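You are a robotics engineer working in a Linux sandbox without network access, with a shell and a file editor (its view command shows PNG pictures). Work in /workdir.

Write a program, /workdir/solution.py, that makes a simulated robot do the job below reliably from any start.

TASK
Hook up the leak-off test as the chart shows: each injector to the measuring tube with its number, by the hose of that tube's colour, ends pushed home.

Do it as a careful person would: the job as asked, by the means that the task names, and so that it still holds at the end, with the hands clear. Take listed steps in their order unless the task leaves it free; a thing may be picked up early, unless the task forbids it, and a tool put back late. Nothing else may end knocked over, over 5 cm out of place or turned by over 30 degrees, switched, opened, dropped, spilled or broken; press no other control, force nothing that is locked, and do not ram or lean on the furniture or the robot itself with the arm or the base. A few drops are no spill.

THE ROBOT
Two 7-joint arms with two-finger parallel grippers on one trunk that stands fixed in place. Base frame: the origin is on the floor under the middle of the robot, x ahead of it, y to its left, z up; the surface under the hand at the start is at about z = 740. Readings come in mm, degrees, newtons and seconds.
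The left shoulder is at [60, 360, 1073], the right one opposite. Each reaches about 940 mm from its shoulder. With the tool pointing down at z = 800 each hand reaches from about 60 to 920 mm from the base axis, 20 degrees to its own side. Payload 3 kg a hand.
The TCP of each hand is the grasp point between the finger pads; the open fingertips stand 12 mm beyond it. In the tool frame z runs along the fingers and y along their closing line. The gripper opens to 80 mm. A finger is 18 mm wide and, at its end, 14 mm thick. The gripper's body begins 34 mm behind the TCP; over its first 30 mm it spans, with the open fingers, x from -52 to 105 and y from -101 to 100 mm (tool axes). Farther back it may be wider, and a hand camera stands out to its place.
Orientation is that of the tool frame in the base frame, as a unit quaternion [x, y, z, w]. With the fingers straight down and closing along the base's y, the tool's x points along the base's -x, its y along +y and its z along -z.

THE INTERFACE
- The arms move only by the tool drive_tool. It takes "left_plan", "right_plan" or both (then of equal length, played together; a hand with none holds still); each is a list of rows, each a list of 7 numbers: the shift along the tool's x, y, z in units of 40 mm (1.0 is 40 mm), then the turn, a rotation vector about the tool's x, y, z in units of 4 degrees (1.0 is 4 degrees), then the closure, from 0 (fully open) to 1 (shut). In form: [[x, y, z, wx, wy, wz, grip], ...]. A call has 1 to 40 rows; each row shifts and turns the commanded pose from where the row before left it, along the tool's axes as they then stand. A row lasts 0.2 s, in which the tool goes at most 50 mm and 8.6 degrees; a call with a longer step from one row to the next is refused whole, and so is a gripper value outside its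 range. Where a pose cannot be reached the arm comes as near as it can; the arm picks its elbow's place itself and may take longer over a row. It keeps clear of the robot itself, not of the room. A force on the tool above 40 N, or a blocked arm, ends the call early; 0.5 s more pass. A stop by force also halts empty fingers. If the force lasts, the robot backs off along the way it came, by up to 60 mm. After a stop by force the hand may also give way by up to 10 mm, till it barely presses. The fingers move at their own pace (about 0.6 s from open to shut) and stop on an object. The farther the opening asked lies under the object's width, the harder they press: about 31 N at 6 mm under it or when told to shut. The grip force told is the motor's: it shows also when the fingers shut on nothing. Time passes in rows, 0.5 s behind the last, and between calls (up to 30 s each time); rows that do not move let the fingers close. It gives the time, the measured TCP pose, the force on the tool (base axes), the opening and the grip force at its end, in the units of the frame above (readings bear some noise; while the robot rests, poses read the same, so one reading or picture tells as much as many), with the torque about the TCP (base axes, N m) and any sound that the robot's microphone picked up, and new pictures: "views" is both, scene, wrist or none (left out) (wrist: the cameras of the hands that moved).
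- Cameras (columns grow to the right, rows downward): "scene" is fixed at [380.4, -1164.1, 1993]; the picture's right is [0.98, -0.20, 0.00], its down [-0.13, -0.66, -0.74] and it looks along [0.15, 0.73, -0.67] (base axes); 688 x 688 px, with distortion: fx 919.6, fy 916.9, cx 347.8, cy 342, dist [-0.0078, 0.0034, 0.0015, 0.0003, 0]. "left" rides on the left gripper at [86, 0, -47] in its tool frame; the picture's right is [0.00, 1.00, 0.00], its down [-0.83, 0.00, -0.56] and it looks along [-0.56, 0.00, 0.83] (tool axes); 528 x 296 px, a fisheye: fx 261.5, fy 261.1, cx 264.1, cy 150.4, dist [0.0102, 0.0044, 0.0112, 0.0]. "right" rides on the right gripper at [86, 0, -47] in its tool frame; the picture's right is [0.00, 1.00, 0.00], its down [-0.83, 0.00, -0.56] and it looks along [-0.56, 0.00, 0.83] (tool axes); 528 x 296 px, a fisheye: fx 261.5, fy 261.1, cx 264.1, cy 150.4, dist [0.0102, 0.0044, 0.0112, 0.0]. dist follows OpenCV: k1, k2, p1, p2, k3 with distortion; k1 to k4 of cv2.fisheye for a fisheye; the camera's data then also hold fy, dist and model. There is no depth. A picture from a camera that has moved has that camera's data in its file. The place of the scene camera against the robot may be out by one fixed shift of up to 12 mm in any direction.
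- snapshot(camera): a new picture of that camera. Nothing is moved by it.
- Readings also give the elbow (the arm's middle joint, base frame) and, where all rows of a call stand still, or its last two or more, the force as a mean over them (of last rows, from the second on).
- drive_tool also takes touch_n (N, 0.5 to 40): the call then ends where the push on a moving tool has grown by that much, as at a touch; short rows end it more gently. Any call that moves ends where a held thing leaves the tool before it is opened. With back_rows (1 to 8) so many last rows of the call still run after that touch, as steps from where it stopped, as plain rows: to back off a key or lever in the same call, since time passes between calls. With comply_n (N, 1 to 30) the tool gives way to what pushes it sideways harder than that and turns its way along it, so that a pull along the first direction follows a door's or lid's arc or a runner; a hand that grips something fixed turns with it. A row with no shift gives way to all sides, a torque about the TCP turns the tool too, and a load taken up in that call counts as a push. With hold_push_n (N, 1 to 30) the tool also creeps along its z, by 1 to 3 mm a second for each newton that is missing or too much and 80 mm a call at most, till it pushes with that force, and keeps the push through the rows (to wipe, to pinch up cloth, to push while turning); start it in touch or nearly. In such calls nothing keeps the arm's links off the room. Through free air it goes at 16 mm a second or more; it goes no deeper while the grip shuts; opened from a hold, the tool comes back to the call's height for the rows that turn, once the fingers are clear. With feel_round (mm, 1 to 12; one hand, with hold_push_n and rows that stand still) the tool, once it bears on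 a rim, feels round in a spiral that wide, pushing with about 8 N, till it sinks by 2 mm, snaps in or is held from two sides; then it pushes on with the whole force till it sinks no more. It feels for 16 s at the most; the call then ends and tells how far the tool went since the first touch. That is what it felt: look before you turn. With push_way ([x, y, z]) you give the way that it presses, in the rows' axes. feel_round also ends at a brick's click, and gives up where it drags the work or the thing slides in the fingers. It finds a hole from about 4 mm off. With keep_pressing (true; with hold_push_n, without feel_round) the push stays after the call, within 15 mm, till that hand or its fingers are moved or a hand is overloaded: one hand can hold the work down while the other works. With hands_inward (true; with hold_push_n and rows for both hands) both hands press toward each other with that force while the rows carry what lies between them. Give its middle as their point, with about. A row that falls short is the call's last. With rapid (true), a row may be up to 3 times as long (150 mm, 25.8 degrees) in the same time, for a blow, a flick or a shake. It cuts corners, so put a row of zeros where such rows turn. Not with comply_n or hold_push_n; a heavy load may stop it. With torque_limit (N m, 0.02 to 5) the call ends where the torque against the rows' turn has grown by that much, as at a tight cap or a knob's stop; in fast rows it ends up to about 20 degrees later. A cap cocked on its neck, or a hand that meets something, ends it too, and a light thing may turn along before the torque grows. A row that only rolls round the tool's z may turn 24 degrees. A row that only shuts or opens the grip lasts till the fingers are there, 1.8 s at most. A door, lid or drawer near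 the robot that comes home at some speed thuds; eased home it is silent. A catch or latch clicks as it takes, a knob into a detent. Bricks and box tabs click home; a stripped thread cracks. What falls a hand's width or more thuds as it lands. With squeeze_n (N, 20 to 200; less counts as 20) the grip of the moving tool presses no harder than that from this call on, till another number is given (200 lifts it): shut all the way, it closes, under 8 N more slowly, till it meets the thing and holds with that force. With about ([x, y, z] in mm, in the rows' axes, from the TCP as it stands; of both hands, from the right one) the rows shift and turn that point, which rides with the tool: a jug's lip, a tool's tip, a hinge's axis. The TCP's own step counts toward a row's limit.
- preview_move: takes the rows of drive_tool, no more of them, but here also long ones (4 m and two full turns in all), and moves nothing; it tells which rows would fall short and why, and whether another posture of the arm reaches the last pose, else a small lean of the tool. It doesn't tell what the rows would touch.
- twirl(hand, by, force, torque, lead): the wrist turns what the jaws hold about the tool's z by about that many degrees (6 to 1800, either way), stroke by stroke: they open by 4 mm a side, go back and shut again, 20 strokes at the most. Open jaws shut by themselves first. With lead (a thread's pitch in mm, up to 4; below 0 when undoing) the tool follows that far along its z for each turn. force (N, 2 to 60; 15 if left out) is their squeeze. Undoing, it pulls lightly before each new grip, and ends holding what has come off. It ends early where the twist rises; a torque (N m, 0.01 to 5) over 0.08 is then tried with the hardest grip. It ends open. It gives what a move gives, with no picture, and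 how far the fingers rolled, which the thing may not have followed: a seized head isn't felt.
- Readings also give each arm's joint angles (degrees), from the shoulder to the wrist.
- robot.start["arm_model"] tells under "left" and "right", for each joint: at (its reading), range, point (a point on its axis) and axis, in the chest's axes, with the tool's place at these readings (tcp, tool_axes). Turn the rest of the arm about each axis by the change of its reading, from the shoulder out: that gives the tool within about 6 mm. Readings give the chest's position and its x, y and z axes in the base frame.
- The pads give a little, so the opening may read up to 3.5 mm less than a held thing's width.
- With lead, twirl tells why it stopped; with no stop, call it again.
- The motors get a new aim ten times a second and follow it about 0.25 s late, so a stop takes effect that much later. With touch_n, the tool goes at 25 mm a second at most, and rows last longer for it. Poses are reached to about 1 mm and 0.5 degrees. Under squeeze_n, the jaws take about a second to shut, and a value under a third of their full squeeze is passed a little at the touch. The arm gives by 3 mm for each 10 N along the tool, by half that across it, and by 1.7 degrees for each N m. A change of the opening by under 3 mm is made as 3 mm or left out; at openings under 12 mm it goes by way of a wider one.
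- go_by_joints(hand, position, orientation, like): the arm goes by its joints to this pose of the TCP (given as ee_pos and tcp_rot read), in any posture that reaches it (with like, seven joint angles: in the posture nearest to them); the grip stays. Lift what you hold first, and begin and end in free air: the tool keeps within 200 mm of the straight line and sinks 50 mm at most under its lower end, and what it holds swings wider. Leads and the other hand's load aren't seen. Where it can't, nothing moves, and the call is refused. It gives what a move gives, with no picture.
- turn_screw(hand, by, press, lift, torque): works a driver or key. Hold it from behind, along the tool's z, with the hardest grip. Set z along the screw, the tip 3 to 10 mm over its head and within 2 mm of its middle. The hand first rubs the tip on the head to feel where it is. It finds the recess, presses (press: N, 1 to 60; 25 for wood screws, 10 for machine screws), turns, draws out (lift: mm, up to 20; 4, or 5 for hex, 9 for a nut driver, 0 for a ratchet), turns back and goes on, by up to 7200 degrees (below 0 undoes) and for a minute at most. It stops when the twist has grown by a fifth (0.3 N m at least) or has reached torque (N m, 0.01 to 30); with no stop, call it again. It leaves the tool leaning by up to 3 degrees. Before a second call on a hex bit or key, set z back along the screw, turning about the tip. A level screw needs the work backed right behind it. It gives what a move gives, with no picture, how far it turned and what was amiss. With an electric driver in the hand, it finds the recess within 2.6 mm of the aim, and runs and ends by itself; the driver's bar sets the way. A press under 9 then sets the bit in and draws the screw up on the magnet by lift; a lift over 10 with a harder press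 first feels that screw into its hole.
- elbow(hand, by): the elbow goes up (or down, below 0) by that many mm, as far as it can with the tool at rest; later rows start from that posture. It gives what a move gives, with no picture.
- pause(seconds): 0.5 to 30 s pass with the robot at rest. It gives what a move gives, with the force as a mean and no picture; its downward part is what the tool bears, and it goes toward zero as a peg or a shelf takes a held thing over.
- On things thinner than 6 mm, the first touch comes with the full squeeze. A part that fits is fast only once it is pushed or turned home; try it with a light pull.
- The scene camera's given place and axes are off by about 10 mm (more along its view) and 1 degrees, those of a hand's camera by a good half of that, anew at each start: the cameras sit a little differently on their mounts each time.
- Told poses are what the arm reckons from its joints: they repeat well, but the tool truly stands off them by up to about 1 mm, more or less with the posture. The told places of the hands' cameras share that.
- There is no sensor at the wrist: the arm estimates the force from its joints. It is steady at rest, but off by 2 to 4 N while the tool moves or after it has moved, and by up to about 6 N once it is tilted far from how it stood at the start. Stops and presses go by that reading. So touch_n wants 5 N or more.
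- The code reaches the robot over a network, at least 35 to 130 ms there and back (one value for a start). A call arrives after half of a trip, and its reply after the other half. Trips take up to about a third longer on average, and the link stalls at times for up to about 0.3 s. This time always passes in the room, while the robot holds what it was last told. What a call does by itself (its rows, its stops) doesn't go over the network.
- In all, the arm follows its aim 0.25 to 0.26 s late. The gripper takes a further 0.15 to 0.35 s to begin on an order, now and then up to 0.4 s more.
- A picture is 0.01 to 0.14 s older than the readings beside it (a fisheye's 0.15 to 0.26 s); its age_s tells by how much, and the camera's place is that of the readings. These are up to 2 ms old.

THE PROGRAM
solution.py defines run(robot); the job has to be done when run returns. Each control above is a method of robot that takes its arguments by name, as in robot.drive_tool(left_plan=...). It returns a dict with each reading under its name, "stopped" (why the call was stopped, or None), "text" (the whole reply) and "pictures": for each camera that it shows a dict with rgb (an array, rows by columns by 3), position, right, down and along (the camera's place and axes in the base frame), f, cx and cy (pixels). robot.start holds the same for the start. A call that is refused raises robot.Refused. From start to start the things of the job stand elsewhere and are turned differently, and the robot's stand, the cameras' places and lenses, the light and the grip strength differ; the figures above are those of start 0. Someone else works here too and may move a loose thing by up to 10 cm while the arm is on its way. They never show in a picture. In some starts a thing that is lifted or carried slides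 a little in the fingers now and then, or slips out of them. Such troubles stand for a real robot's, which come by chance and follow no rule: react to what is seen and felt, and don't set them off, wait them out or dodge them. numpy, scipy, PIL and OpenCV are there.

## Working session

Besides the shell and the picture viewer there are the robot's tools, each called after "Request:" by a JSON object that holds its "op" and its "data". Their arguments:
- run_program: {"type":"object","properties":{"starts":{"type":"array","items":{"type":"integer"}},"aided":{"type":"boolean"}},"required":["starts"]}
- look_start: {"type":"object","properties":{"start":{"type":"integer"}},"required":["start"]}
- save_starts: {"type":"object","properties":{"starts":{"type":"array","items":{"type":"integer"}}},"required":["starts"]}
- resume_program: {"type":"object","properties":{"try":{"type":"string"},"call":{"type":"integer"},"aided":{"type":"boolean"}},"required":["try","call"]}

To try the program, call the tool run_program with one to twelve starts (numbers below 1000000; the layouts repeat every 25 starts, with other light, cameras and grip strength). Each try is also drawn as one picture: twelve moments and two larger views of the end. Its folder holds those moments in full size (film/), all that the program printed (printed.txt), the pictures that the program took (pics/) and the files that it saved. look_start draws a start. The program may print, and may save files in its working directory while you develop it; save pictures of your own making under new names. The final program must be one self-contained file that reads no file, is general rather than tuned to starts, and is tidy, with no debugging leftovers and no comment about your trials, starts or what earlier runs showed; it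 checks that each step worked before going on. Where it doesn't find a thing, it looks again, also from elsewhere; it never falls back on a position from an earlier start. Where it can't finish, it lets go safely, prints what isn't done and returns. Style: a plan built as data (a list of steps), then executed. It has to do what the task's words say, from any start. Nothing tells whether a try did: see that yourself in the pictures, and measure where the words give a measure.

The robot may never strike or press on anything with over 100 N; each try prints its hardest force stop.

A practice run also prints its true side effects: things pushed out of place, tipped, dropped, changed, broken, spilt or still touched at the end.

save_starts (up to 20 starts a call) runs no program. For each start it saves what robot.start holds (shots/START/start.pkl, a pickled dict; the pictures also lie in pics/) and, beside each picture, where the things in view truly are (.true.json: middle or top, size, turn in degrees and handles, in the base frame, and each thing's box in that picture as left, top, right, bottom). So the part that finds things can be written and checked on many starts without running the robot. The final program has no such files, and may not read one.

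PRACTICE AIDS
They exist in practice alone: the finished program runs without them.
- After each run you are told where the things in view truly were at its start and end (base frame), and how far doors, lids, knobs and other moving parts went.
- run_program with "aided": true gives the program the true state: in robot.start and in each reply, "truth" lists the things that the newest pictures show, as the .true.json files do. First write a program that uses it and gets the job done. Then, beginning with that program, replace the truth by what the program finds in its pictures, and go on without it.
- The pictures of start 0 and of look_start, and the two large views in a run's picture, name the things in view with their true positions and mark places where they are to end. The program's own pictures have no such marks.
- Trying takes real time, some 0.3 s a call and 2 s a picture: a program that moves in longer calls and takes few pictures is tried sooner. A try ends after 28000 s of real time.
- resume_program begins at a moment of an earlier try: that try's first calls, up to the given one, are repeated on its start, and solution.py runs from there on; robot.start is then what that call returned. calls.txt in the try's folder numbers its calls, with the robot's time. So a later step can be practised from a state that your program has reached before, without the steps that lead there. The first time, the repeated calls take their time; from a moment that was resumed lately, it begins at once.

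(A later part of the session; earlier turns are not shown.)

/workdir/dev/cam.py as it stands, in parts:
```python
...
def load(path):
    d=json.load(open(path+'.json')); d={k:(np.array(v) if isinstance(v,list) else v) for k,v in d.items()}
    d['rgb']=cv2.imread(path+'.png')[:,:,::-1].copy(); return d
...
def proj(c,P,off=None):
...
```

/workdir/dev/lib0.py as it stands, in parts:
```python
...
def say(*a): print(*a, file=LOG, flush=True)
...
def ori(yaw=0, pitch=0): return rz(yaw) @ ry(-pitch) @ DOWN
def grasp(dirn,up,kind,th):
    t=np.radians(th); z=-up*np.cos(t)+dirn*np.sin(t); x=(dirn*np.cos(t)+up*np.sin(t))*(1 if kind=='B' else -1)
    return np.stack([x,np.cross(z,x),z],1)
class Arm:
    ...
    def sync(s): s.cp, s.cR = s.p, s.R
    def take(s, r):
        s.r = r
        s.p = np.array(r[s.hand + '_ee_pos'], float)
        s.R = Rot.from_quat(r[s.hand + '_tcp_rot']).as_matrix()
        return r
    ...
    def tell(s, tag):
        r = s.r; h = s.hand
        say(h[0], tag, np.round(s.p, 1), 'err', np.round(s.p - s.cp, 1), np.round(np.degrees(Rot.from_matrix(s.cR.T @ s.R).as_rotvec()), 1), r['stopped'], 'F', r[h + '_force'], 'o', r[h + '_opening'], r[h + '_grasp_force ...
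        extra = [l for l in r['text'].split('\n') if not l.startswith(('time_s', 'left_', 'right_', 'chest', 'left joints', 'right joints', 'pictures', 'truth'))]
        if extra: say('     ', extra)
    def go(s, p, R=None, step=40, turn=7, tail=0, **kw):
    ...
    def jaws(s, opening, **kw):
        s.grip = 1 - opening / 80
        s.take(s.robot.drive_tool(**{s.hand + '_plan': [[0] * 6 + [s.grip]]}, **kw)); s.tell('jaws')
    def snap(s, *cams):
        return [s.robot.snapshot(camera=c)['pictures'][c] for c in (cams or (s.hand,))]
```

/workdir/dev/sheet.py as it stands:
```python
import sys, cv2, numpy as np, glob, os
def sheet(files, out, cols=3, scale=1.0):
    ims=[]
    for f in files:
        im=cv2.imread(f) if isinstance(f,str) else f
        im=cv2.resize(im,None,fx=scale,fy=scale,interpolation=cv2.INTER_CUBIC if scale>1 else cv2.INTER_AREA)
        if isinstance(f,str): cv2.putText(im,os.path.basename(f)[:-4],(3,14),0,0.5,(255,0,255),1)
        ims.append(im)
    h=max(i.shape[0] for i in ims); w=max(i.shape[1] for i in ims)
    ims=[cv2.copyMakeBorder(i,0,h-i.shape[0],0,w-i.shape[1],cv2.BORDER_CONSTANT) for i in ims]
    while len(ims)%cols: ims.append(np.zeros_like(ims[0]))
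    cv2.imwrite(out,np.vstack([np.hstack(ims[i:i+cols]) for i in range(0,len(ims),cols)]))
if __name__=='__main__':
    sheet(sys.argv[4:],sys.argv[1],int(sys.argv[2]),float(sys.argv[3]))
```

```bash
cd /workdir && D=$(ls -d runs/*_start0 | tail -1); echo $D; cut -c1-190 $D/log.txt | sed 's/  */ /g' | awk 'NR>48 || /jaws/ && !/o 5[12]/ || /^\[/'; python3 dev/sheet.py v/a.png 4 0.8 $(ls $D/pics/*left.png | tail -n +2 | awk 'NR==4||NR==5||NR==13||NR==14||NR>15'); python3 - $D <<'E'
import sys,glob,cv2; sys.path.insert(0,'dev')
from sheet import sheet
fs=sorted(glob.glob(sys.argv[1]+'/pics/*scene.png'))[2:]
sheet([cv2.imread(f)[170:470,240:540] for f in fs],'v/b.png',3,1.6)
E
```

```text
runs/007_start0
l jaws [657.1 196. 762.9] err [-0. -0.2 -0.5] [ 0.2 0.1 -0.2] None F [-2.3, -1.4, 2.3] o 25.1 30.7 j [ 15 39 -2 122 -12 -1 15] 
[[614.0, 203.0, 747.0], [663.0, 195.0, 767.0]]
l jaws [657.5 196.4 762.3] err [ 0. 0.3 -0.2] [ 0.2 0.1 -0.2] None F [-1.5, -2.2, 3.2] o 24.7 31.0 j [ 15 40 -2 121 -12 -1 15] 
[[614.0, 203.0, 747.0], [664.0, 195.0, 767.0]]
l jaws [657.7 196. 762.1] err [-0.1 -0. 0.5] [ 0.2 -0. -0.2] None F [-0.7, -2.3, 3.4] o 25.1 31.0 j [ 16 40 -2 121 -12 -1 15] 
[[614.0, 203.0, 747.0], [664.0, 195.0, 766.0]]
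l jaws [658.2 195.8 761.5] err [ 0.1 -0.2 0.9] [ 0.2 -0.2 -0. ] None F [-1.7, -2.2, 3.7] o 24.7 30.4 j [ 16 40 -2 121 -11 -1 14] 
[[614.0, 203.0, 747.0], [667.0, 194.0, 766.0]]
l jaws [659. 196. 760.8] err [0.5 0.1 1.1] [ 0.1 -0.3 -0. ] None F [-1.5, -3.6, 5.8] o 25.1 30.9 j [ 16 40 -2 121 -11 -1 14] 
[[614.0, 203.0, 747.0], [669.0, 194.0, 766.0]]
l jaws [600.8 149.6 900.4] err [ 0.8 -0.4 0.4] [ 0.1 -0.2 0. ] None F [-0.8, -1.7, -1.5] o 27.7 0.1 j [ 18 19 4 121 -2 40 22] 
l go [595.4 45.7 806.5] err [ 0.2 -0.1 0.2] [-0.1 0. -0. ] None F [-1.4, 0.3, -0.5] o 27.7 0.0 j [ 12 38 13 108 42 43 56] 
l go [595.3 45.8 756.5] err [0.1 0. 0.2] [ 0.1 -0. 0.1] None F [-0.7, 1.6, -1.3] o 27.7 0.0 j [ 12 45 13 106 43 40 53] 
l jaws [595.4 45.8 756.5] err [0.2 0. 0.2] [ 0.1 -0. 0.1] None F [-0.6, 1.2, -2.0] o 12.5 31.0 j [ 12 45 13 106 43 40 53] 
l go [596. 46.1 956.3] err [0.8 0.3 0. ] [ 0.1 -0. 0.1] None F [-2.5, 0.9, -3.4] o 12.5 30.6 j [ 12 22 12 110 38 56 66] 
l go [620.5 200.1 980.3] err [0.5 0.1 0.3] [-0.2 0.3 0.1] None F [-1.2, -0.9, 0.3] o 12.5 30.9 j [ 9 12 7 117 -2 51 17] 
l go [743.7 183.6 938. ] err [1. 0.8 0. ] [ 0.1 0.1 -0. ] None F [-2.3, -4.7, 4.9] o 12.5 31.0 j [-33 45 50 120 -1 -19 -41] 
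l go [743.6 183.3 897.6] err [ 0.9 0.5 -0.4] [ 0.1 0.2 -0. ] None F [-3.1, -4.2, 2.9] o 12.5 31.0 j [-31 51 48 118 -3 -22 -42] 
l go [743.6 183.5 892.5] err [0.9 0.7 0.5] [ 0.1 0.2 -0. ] None F [-3.4, -3.8, 2.5] o 12.5 31.7 j [-31 51 47 118 -4 -22 -43] 
l go [743.6 182.9 890.3] err [0.9 0.1 1.3] [ 0.1 0.1 -0. ] None F [-2.4, -2.3, 4.0] o 12.5 31.2 j [-31 52 47 118 -4 -23 -43] 
l go [743.5 183. 889.8] err [0.8 0.2 3.8] [ 0.1 -0.1 0. ] None F [-3.2, -3.7, 8.5] o 12.5 30.7 j [-31 52 47 118 -4 -23 -43] 
l go [742.8 183.1 887.5] err [0.1 0.3 4.5] [ 0.1 -0.1 0. ] None F [-7.1, -3.5, 12.5] o 12.5 30.9 j [-31 52 47 118 -4 -23 -43] 
l go [742.6 183. 883.2] err [-0.1 0.2 3.2] [-0.1 -0.3 0.2] None F [-7.2, -5.2, 17.9] o 12.5 31.5 j [-31 53 47 118 -4 -24 -43] 
l go [742.9 183. 881.6] err [0.2 0.2 4.6] [-0. -0.4 0.2] None F [-8.5, -4.8, 20.3] o 12.5 30.7 j [-30 53 47 118 -5 -24 -43] 
 ['heard: snap']
l go [743.1 182.6 879.5] err [ 0.4 -0.2 5.5] [-0.3 -0.6 0. ] None F [-10.7, -4.9, 29.5] o 12.5 31.5 j [-30 54 46 117 -4 -25 -43] 
l jaws [743.1 182.6 879.5] err [0. 0. 0.] [-0.1 -0. -0.1] None F [-3.3, -6.1, 2.0] o 29.6 0.1 j [-30 54 46 118 -5 -25 -43] 
l go [703.4 210.9 900.7] err [ 0.6 0.1 -13.2] [ 0.2 1.3 -0.6] None F [-3.0, -5.0, 1.7] o 29.6 0.0 j [-39 47 50 128 -6 -25 -41] 
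l go [623.8 266.9 968.4] err [ 0.9 -0.4 -1.1] [ 0. -0. 0.] None F [0.0, -5.1, 1.2] o 29.6 0.0 j [-67 36 69 146 -15 -22 -33] 
```

View /workdir/v/a.png

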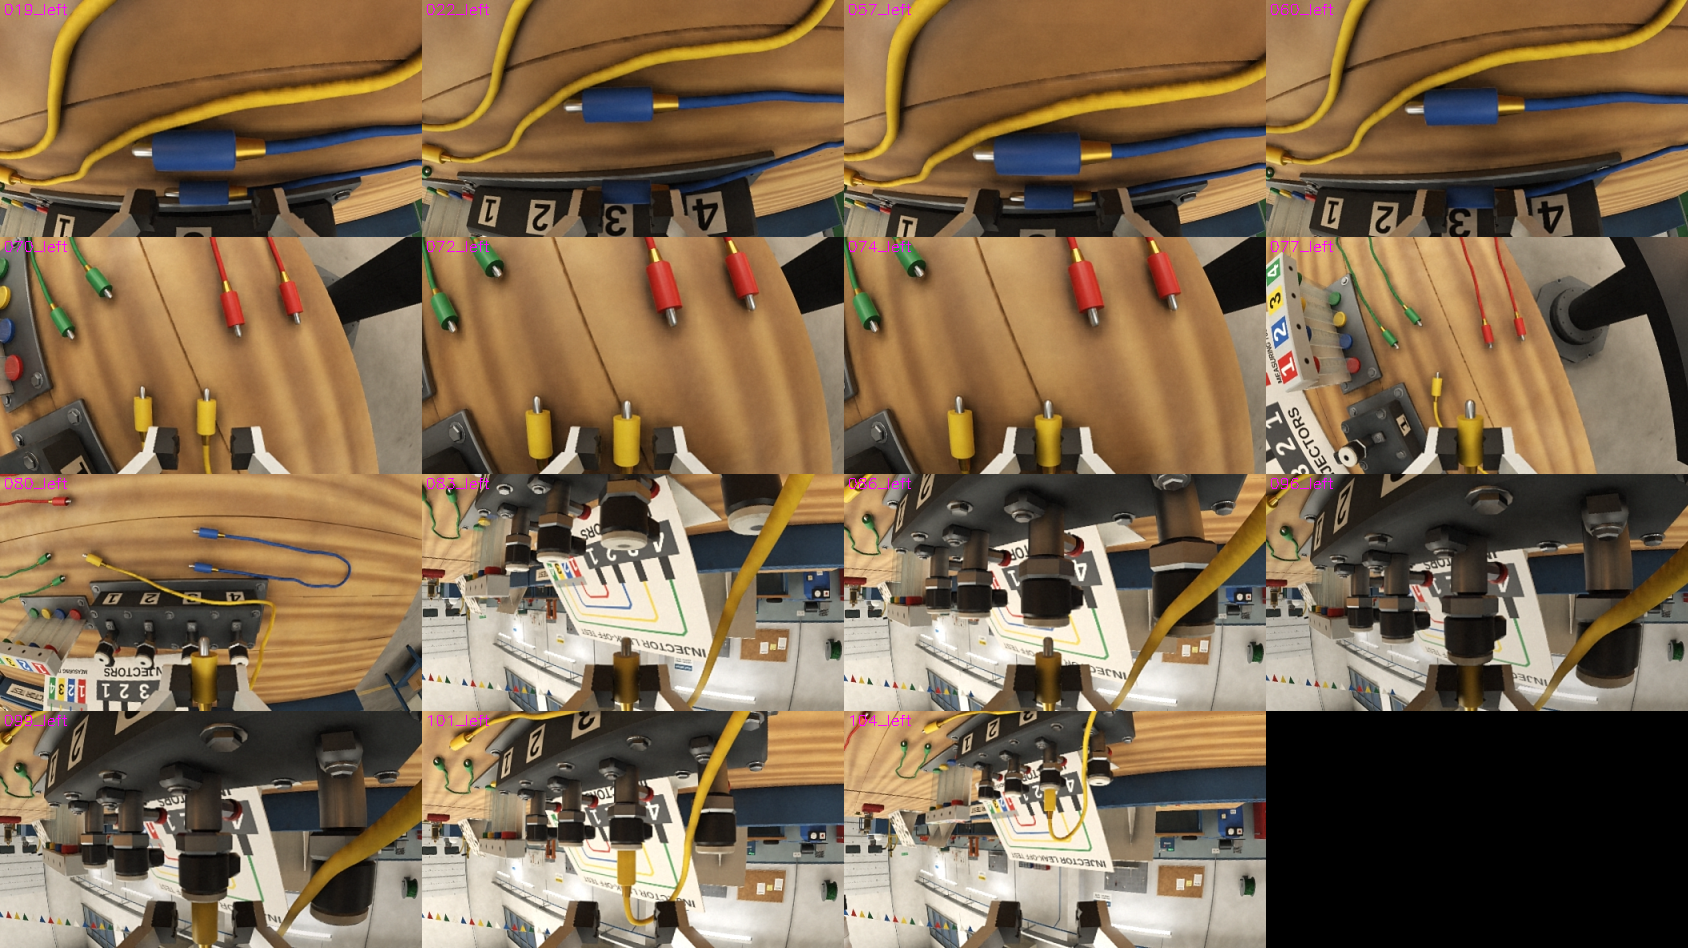

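View /workdir/v/b.png

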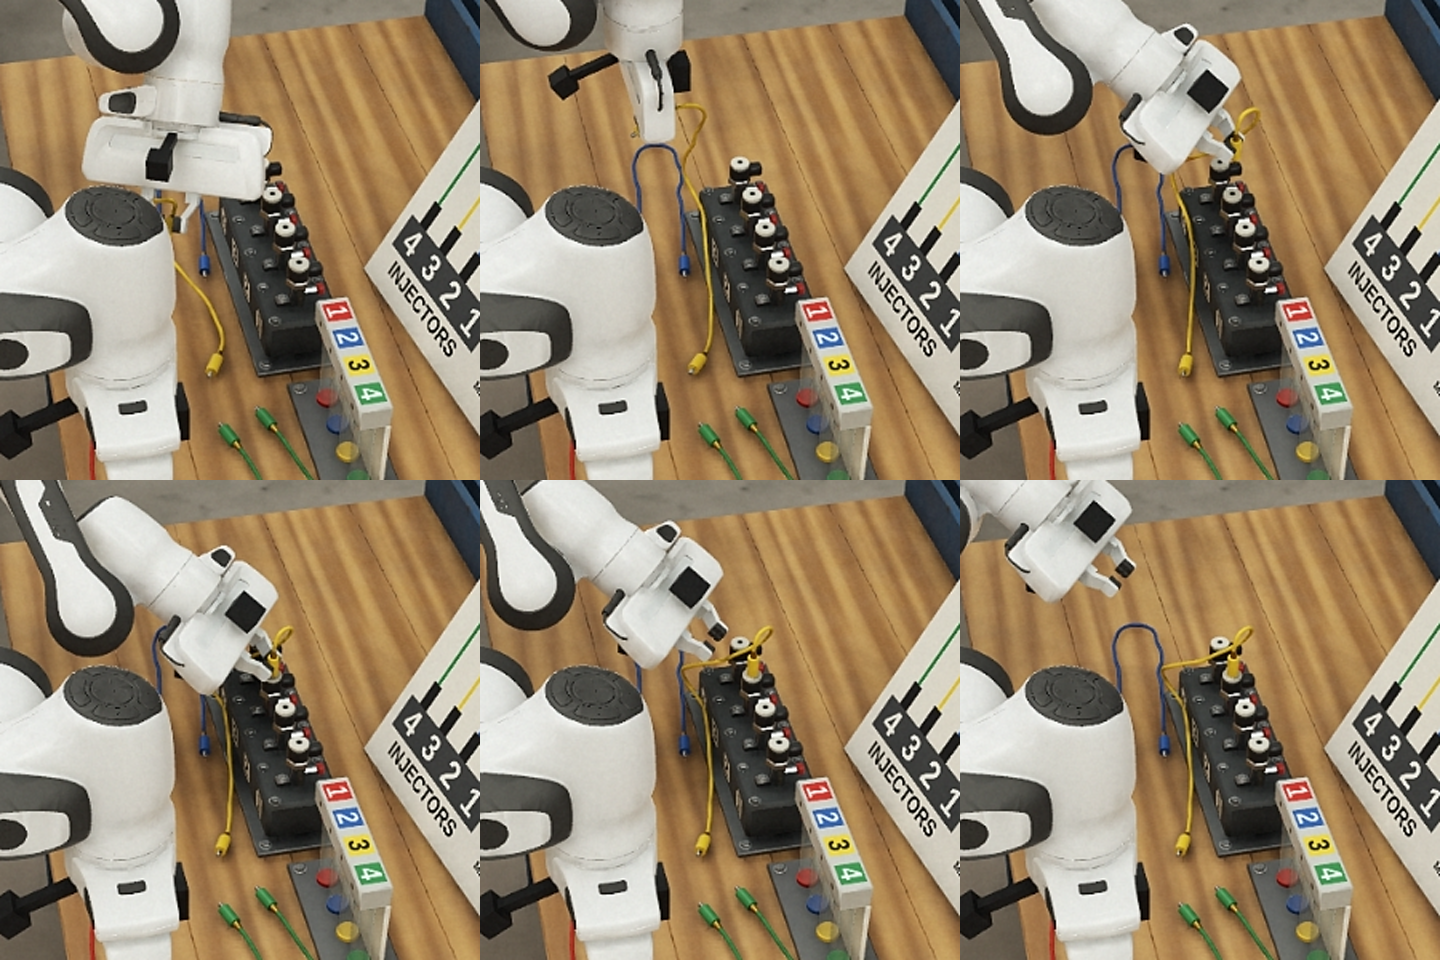

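```bash
cd /workdir
cat > dev/t7.py <<'E'
import sys; sys.path.insert(0,'dev')
from cam import *
import pickle
S={k:[] for k in ('red','blue','yellow','green','wood')}
im=np.full((700,900,3),255,np.uint8)
def dot(px,col,r):
    px=np.atleast_2d(px).astype(float)+4
    for a,b in zip(np.log(px[:,0]/px[:,1]),np.log(px[:,2]/px[:,1])): cv2.circle(im,(int(300+a*250),int(250-b*180)),r,col,-1)
rng=np.random.default_rng(0)
for s in range(25):
    d=pickle.load(open(f'shots/{s}/start.pkl','rb'))
    for h in ('left','right'):
        c=d['pictures'][h]; rgb=c['rgb']
        P=np.stack([rng.uniform(510,680,3000),rng.uniform(-400,450,3000),np.full(3000,740)],1)
        uv=proj(c,P).astype(int); uv=uv[(uv[:,0]>=0)&(uv[:,0]<528)&(uv[:,1]>=0)&(uv[:,1]<230)]
        w=rgb[uv[:,1],uv[:,0]]; S['wood'].append(np.median(w,0)); dot(w[:300],(150,150,150),0)
        for t in json.load(open(f'shots/{s}/pics/000_{h}.true.json'))['things']:
            if 'end' not in t['name']: continue
            l,tp,r,b=t['box']
            if l<3 or r>524 or tp<3: continue
            w=cv2.blur(rgb,(3,3))[(tp+b)//2,(l+r)//2]; S[t['name'].split()[0]].append(w)
cols={'red':(0,0,255),'blue':(255,0,0),'yellow':(0,200,220),'green':(0,160,0),'wood':(0,0,0)}
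for k,v in S.items():
    v=np.array(v,float); dot(v,cols[k],2)
    print(k,len(v),np.percentile(v,[2,50,98],axis=0).round().tolist())
cv2.line(im,(300,0),(300,700),(0,0,0)); cv2.line(im,(0,250),(900,250),(0,0,0))
cv2.imwrite('v/a.png',im)
E
python3 dev/t7.py
```

```text
red 87 [[141.0, 39.0, 32.0], [187.0, 58.0, 51.0], [225.0, 92.0, 80.0]]
blue 100 [[35.0, 59.0, 109.0], [52.0, 81.0, 142.0], [72.0, 106.0, 178.0]]
yellow 91 [[172.0, 149.0, 45.0], [223.0, 189.0, 60.0], [255.0, 228.0, 82.0]]
green 99 [[41.0, 90.0, 51.0], [65.0, 125.0, 75.0], [99.0, 158.0, 103.0]]
wood 50 [[119.0, 91.0, 56.0], [162.0, 120.0, 78.0], [196.0, 147.0, 100.0]]
```

View /workdir/v/a.png

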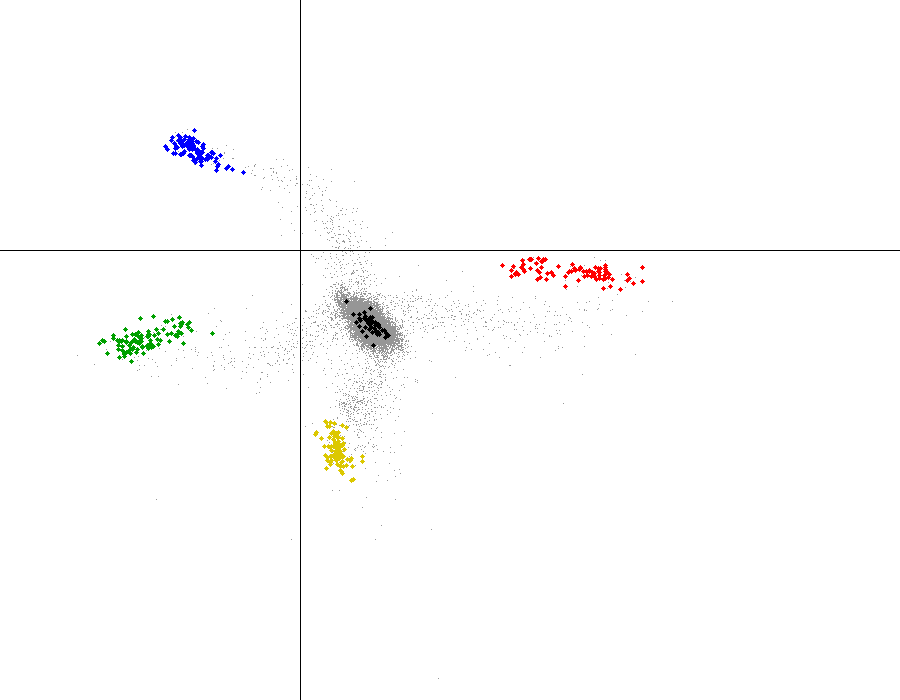

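```bash
cd /workdir
cat dev/lib0.py > solution.py; cat >> solution.py <<'E'
def run(robot):
    L, R = Arm(robot, 'left'), Arm(robot, 'right')
    L.go([480, 420, 1050], ori())
    for rows in ([[-2, 1, 3, 0, 0, 10, 0]], [[-2, 1, 3, 0, 0, 0, 0], [-12, 5, 0, 0, 0, 0, 0], [12, -5, 0, 0, 0, 0, 0]], [[0, 0, 0, 0, 0, 35, 0]], [[0, 0, 0, 0, 0, -55, 0]]):
        r = robot.preview_move(right_plan=rows); say({k: v for k, v in r.items() if k != 'pictures'})
    d = np.array([4, 20, 0.]); d /= np.linalg.norm(d)
    Q = grasp(d, Z, 'A', 15); c = np.array([543, -26, 747.]); p = c + Z * 8 - d * 3
    R.jaws(30)
    R.go(p + Z * 50, Q, tail=1)
    R.go(p, step=15, tail=1)
    R.jaws(0); R.snap()
    held = Q.T @ (c - p)
    R.go(p + Z * 134, step=25, tail=1)
    hole = np.array([744, -67.5, 875]); Q = grasp(X, Z, 'A', 15)
    at = lambda h, o: hole - X * h - Q @ held + np.array([0, *o])
    for mode, o in (('p', (1.5, 0)), ('p', (2.5, 0)), ('p', (0, 2.5)), ('f', (0, 0)), ('f', (2.5, 0)), ('f', (0, -4)), ('f', (3, 4)), ('p', (0, -3.5))):
        say('---', mode, o)
        R.go(at(40, o), Q, step=25, tail=1)
        if np.linalg.norm(R.p - at(40, o)) > 1.5: R.sync()
        R.go(at(26, o), Q, step=10, tail=1); R.snap()
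        p0 = R.p
        if mode == 'p':
            R.go(at(4, o), step=2, tail=2, touch_n=28)
        else:
            R.take(robot.drive_tool(right_plan=[[0] * 6 + [1]] * 5, hold_push_n=28, feel_round=6, push_way=(Q.T @ X).tolist())); R.tell('feel'); R.sync()
        say('   moved', np.round(R.p - p0, 1), R.r['time_s'])
        R.go(R.p - X * 30, step=3, tail=1)
E
```

```text
(no output)
```

Request:
{"op": "run_program", "data": {"starts": [0], "aided": true}}

```text
start 0: the program ran to its end; ended at 101 s after 51 calls; force stops 0; side effects: lo hose red b is still touched; picture: runs/008_start0/film.png
truly, at the start (base frame, mm): red hose middle [492.0, -168.0, 743.0]; red hose end middle [493.0, -17.0, 747.0], turned 10.0 degrees; red hose end middle [543.0, -26.0, 747.0], turned 162.0 degrees; blue hose middle [663.0, 346.0, 743.0]; blue hose end middle [614.0, 203.0, 747.0], turned 8.0 degrees; blue hose end middle [663.0, 195.0, 747.0], turned 107.0 degrees; yellow hose middle [600.0, 170.0, 743.0]; yellow hose end middle [594.0, 43.0, 747.0], turned 18.0 degrees; yellow hose end middle [639.0, 22.0, 747.0], turned 151.0 degrees; green hose middle [692.0, -234.0, 743.0]; green hose end middle [637.0, -97.0, 747.0], turned -167.0 degrees; green hose end middle [684.0, -81.0, 747.0], turned 24.0 degrees
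truly, at the end (base frame, mm): red hose middle [566.0, -127.0, 773.0]; red hose end middle [480.0, 23.0, 747.0], turned 18.0 degrees; red hose end middle [696.0, -66.0, 869.0], turned 13.0 degrees; blue hose middle [663.0, 346.0, 743.0]; blue hose end middle [614.0, 203.0, 747.0], turned 8.0 degrees; blue hose end middle [663.0, 195.0, 747.0], turned 107.0 degrees; yellow hose middle [600.0, 170.0, 743.0]; yellow hose end middle [594.0, 43.0, 747.0], turned 18.0 degrees; yellow hose end middle [639.0, 22.0, 747.0], turned 151.0 degrees; green hose middle [692.0, -234.0, 743.0]; green hose end middle [637.0, -97.0, 747.0], turned -167.0 degrees; green hose end middle [684.0, -81.0, 747.0], turned 24.0 degrees; hose chart middle [995.0, -43.0, 873.0], turned -81.0 degrees
```

```bash
cd /workdir && D=$(ls -d runs/*_start0 | tail -1); echo $D; sed 's/  */ /g; s/ j \[.*//' $D/log.txt | cut -c1-620
```

```text
runs/008_start0
l go [ 479.6 419.3 1049.5] err [-0.4 -0.7 -0.5] [ 0.1 -0.1 0. ] None F [0.6, -1.0, 2.1] o 80.2 0.0
{'stopped': None, 'text': 'every row is in reach', 'every row is in reach': '', 'truth': [{'name': 'red hose', 'centre': [492.0, -168.0, 743.0], 'corners': [[490.0, -37.0, 747.0], [454.0, -276.0, 742.0], [488.0, -281.0, 742.0], [539.0, -46.0, 747.0]], 'top_z': 747.0}, {'name': 'red hose end', 'centre': [493.0, -17.0, 747.0], 'size': [14.0, 14.0, 46.0], 'yaw': 10.0, 'tilt': 90, 'foot_top_z': [740.0, 754.0]}, {'name': 'red hose end', 'centre': [543.0, -26.0, 747.0], 'size': [14.0, 14.0, 46.0], 'yaw': 162.0, 'tilt': 90, 'foot_top_z': [740.0, 754.0]}, {'name': 'blue hose', 'centre': [663.0, 346.0, 743.0], 'corners': 
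{'stopped': None, 'text': 'right hand would fall short: row 2, 3 (row 2: the arm is stretched; short by 257.0 mm and 0.0 degrees; another posture of the arm reaches the last pose)', 'right hand would fall short': 'row 2, 3 (row 2: the arm is stretched; short by 257.0 mm and 0.0 degrees; another posture of the arm reaches the last pose)', 'truth': [{'name': 'red hose', 'centre': [492.0, -168.0, 743.0], 'corners': [[490.0, -37.0, 747.0], [454.0, -276.0, 742.0], [488.0, -281.0, 742.0], [539.0, -46.0, 747.0]], 'top_z': 747.0}, {'name': 'red hose end', 'centre': [493.0, -17.0, 747.0], 'size': [14.0, 14.0, 46.0], 'yaw'
{'stopped': None, 'text': 'every row is in reach', 'every row is in reach': '', 'truth': [{'name': 'red hose', 'centre': [492.0, -168.0, 743.0], 'corners': [[490.0, -37.0, 747.0], [454.0, -276.0, 742.0], [488.0, -281.0, 742.0], [539.0, -46.0, 747.0]], 'top_z': 747.0}, {'name': 'red hose end', 'centre': [493.0, -17.0, 747.0], 'size': [14.0, 14.0, 46.0], 'yaw': 10.0, 'tilt': 90, 'foot_top_z': [740.0, 754.0]}, {'name': 'red hose end', 'centre': [543.0, -26.0, 747.0], 'size': [14.0, 14.0, 46.0], 'yaw': 162.0, 'tilt': 90, 'foot_top_z': [740.0, 754.0]}, {'name': 'blue hose', 'centre': [663.0, 346.0, 743.0], 'corners': 
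{'stopped': None, 'text': 'every row is in reach', 'every row is in reach': '', 'truth': [{'name': 'red hose', 'centre': [492.0, -168.0, 743.0], 'corners': [[490.0, -37.0, 747.0], [454.0, -276.0, 742.0], [488.0, -281.0, 742.0], [539.0, -46.0, 747.0]], 'top_z': 747.0}, {'name': 'red hose end', 'centre': [493.0, -17.0, 747.0], 'size': [14.0, 14.0, 46.0], 'yaw': 10.0, 'tilt': 90, 'foot_top_z': [740.0, 754.0]}, {'name': 'red hose end', 'centre': [543.0, -26.0, 747.0], 'size': [14.0, 14.0, 46.0], 'yaw': 162.0, 'tilt': 90, 'foot_top_z': [740.0, 754.0]}, {'name': 'blue hose', 'centre': [663.0, 346.0, 743.0], 'corners': 
r jaws [ 479.8 -206.2 1093.6] err [ 0. -0.1 0. ] [0. 0. 0.] None F [-1.3, -0.3, 0.0] o 29.6 0.0
r go [542.5 -29.2 805.3] err [ 0.1 -0.3 0.3] [0.2 0. 0. ] None F [0.5, 0.2, 1.6] o 29.6 0.2
r go [542.1 -28.9 754.8] err [-0.3 0. -0.2] [0.3 0. 0.2] None F [-1.0, -0.6, 3.2] o 29.6 0.1
r jaws [542.1 -28.8 754.9] err [-0.3 0.1 -0.1] [ 0. 0.1 -0.2] None F [-1.4, -0.5, 1.8] o 12.5 31.2
r go [541.7 -28.4 888.9] err [-0.7 0.5 -0.1] [ 0. 0.1 -0.2] None F [-0.2, 0.1, 2.6] o 12.5 31.1
--- p (1.5, 0)
r go [701. -65.6 883. ] err [0. 0.4 0. ] [-0.1 -0.1 -0.5] None F [-1.0, 0.6, 1.7] o 12.5 30.8
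r go [715. -65.1 883.3] err [0. 0.9 0.3] [ 0.1 -0.1 -0. ] None F [-1.0, 0.4, 1.8] o 12.5 31.3
r go [728.5 -67. 882.7] err [-8.5 -1. -0.3] [0.5 0.7 0.1] stopped in row 13 (right hand): the force on the tool changed by as much as was asked; the commanded pose now lies on the row's line, as far along as the tool got F [-4.1, -2.1, 4.7] o 12.5 31.0
 ['heard: snap', "stopped in row 13 (right hand): the force on the tool changed by as much as was asked; the commanded pose now lies on the row's line, as far along as the tool got"]
 moved [13.5 -1.9 -0.6] 19.7
r go [699.4 -66.7 881.9] err [ 0.9 0.3 -0.8] [0. 0. 0.] None F [0.1, 0.9, 4.1] o 12.5 31.9
 ['heard: pop']
--- p (2.5, 0)
r go [701.6 -64.4 881.7] err [ 0.6 0.6 -1.3] [0.1 0.2 0.2] None F [0.0, -0.2, 2.9] o 12.5 31.2
r go [714.6 -65.1 883.3] err [-0.4 -0.1 0.3] [ 0.2 -0.3 -0.4] None F [-0.7, -0.6, 1.7] o 12.5 30.6
r go [728.9 -67.1 882.3] err [-8.1 -2.1 -0.7] [0.2 0.7 0.1] stopped in row 13 (right hand): the force on the tool changed by as much as was asked; the commanded pose now lies on the row's line, as far along as the tool got F [-3.9, -1.3, 6.2] o 12.5 31.3
 ['heard: snap', "stopped in row 13 (right hand): the force on the tool changed by as much as was asked; the commanded pose now lies on the row's line, as far along as the tool got"]
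 moved [14.3 -2. -1. ] 28.3
r go [699.1 -66.4 881.9] err [ 0.2 0.7 -0.4] [-0. -0. -0.1] None F [1.9, -0.2, 2.9] o 12.5 31.0
 ['heard: pop']
--- p (0, 2.5)
r go [701.7 -66.8 884.5] err [ 0.7 0.7 -1. ] [-0.1 0.1 0.1] None F [0.5, 0.3, 3.1] o 12.5 30.8
r go [715.8 -67.4 884.5] err [ 0.8 0.1 -1. ] [-0.1 0.2 0.1] None F [0.0, 1.6, 2.6] o 12.5 31.3
r go [728.9 -66.9 882.5] err [-8.1 0.6 -3. ] [ 0.2 1. -0. ] None F [-24.1, -4.9, 5.2] o 12.5 31.4
 ['heard: snap']
 moved [13.1 0.5 -2. ] 36.8
r go [707.3 -67.4 884.3] err [ 8.4 -0.5 1.8] [-0.2 -1.1 0. ] None F [-0.2, 0.1, 3.9] o 12.5 30.9
 ['heard: pop']
--- f (0, 0)
r go [701.1 -67.6 883. ] err [ 0.1 -0.1 0. ] [ 0. -0.1 0. ] None F [-0.8, 0.2, 3.1] o 12.5 31.2
r go [714.7 -67.2 882.8] err [-0.3 0.3 -0.2] [ 0. -0.1 0. ] None F [-1.4, 0.8, 2.1] o 12.5 31.4
r feel [729.2 -67.3 882.7] err [14.2 0.2 -0.3] [0.3 1.4 0.2] stopped in row 5 (right hand): it sank and bears again, or is held from two sides; the commanded pose is now the measured one F [-1.7, 1.6, 1.3] o 12.5 31.0
 ['the right tool went since the first touch: [7.2, -0.2, 0.5]', 'heard: snap', 'stopped in row 5 (right hand): it sank and bears again, or is held from two sides; the commanded pose is now the measured one']
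 moved [14.5 -0.1 -0.1] 46.2
r go [699.7 -67.4 882.3] err [ 0.5 -0.1 -0.4] [ 0. -0.1 0.1] None F [1.5, -0.1, 2.4] o 12.5 30.4
 ['heard: pop']
--- f (2.5, 0)
r go [701.5 -64.4 883.1] err [0.5 0.6 0.1] [ 0.2 -0.1 -0.1] None F [1.6, -0.2, 3.2] o 12.5 31.1
r go [715.3 -64.5 882.5] err [ 0.3 0.5 -0.5] [ 0.2 0.1 -0.1] None F [-0.7, 0.5, 1.5] o 12.5 31.3
r feel [729.5 -66.7 882.5] err [14.5 -1.7 -0.5] [0.7 1.6 0.4] stopped in row 5 (right hand): it sank and bears again, or is held from two sides; the commanded pose is now the measured one F [-2.4, -0.3, 2.6] o 12.5 30.4
 ['the right tool went since the first touch: [9.5, -2.6, -0.3]', 'heard: snap', 'stopped in row 5 (right hand): it sank and bears again, or is held from two sides; the commanded pose is now the measured one']
 moved [14.2 -2.2 0. ] 56.5
r go [700.2 -66.9 882.6] err [ 0.7 -0.2 0.1] [ 0. -0.1 0.1] None F [2.6, 2.6, 3.2] o 12.5 31.0
 ['heard: pop']
--- f (0, -4)
r go [701.8 -67.2 878.4] err [ 0.8 0.3 -0.6] [0.2 0.3 0.3] None F [2.0, 1.4, 1.5] o 12.5 30.9
r go [715.8 -67.7 878.6] err [ 0.8 -0.2 -0.4] [0.2 0.3 0.3] None F [1.2, -0.2, 2.8] o 12.5 31.1
r feel [726.5 -67. 880.3] err [11.5 0.5 1.3] [0.5 3. 0.2] stopped in row 5 (right hand): it sank and bears again, or is held from two sides; the commanded pose is now the measured one F [-4.1, 1.9, 3.5] o 12.5 31.1
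 ['the right tool went since the first touch: [6.5, -0.1, 0.8]', 'stopped in row 5 (right hand): it sank and bears again, or is held from two sides; the commanded pose is now the measured one']
 moved [10.7 0.7 1.7] 70.4
r go [697. -66.5 879.6] err [ 0.5 0.5 -0.7] [ 0. -0. 0.] None F [-0.7, 0.8, 2.6] o 12.5 31.3
--- f (3, 4)
r go [701.7 -63.9 886.2] err [ 0.7 0.6 -0.8] [ 0.3 -0.1 0.2] None F [-1.6, -1.0, 0.5] o 12.5 30.9
r go [715.5 -64.1 886.3] err [ 0.5 0.4 -0.7] [0.3 0.1 0.2] None F [0.9, 0.4, 2.0] o 12.5 31.2
r feel [727.7 -67. 878. ] err [12.7 -2.5 -9. ] [0.8 3.3 0.5] stopped in row 5 (right hand): it sank and bears again, or is held from two sides; the commanded pose is now the measured one F [-0.1, 0.3, 2.9] o 12.5 31.0
 ['the right tool went since the first touch: [7.0, -3.1, -7.8]', 'stopped in row 5 (right hand): it sank and bears again, or is held from two sides; the commanded pose is now the measured one']
 moved [12.2 -2.9 -8.3] 90.0
r go [698.7 -66.7 877.4] err [ 1. 0.3 -0.6] [-0. -0.1 0. ] None F [1.4, -0.2, 0.9] o 12.5 30.5
--- p (0, -3.5)
r go [701.7 -66.5 879. ] err [ 0.7 1. -0.5] [ 0.2 -0.2 0.1] None F [1.3, 1.1, 0.6] o 12.5 31.1
r go [715.5 -67.1 878.9] err [ 0.5 0.4 -0.6] [ 0.2 -0.1 0.1] None F [-1.5, 0.9, 2.8] o 12.5 30.9
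r go [727.8 -66.8 875.7] err [-9.2 0.7 -3.8] [0.5 0.9 0.1] stopped in row 12 (right hand): the force on the tool changed by as much as was asked; the commanded pose now lies on the row's line, as far along as the tool got F [-2.1, 0.5, 4.0] o 12.9 30.9
 ["stopped in row 12 (right hand): the force on the tool changed by as much as was asked; the commanded pose now lies on the row's line, as far along as the tool got"]
 moved [12.3 0.3 -3.2] 98.3
r go [698.1 -66.5 875.3] err [ 0.3 0.3 -0.4] [0. 0. 0.] None F [0.4, -1.0, 2.8] o 12.9 30.4
```

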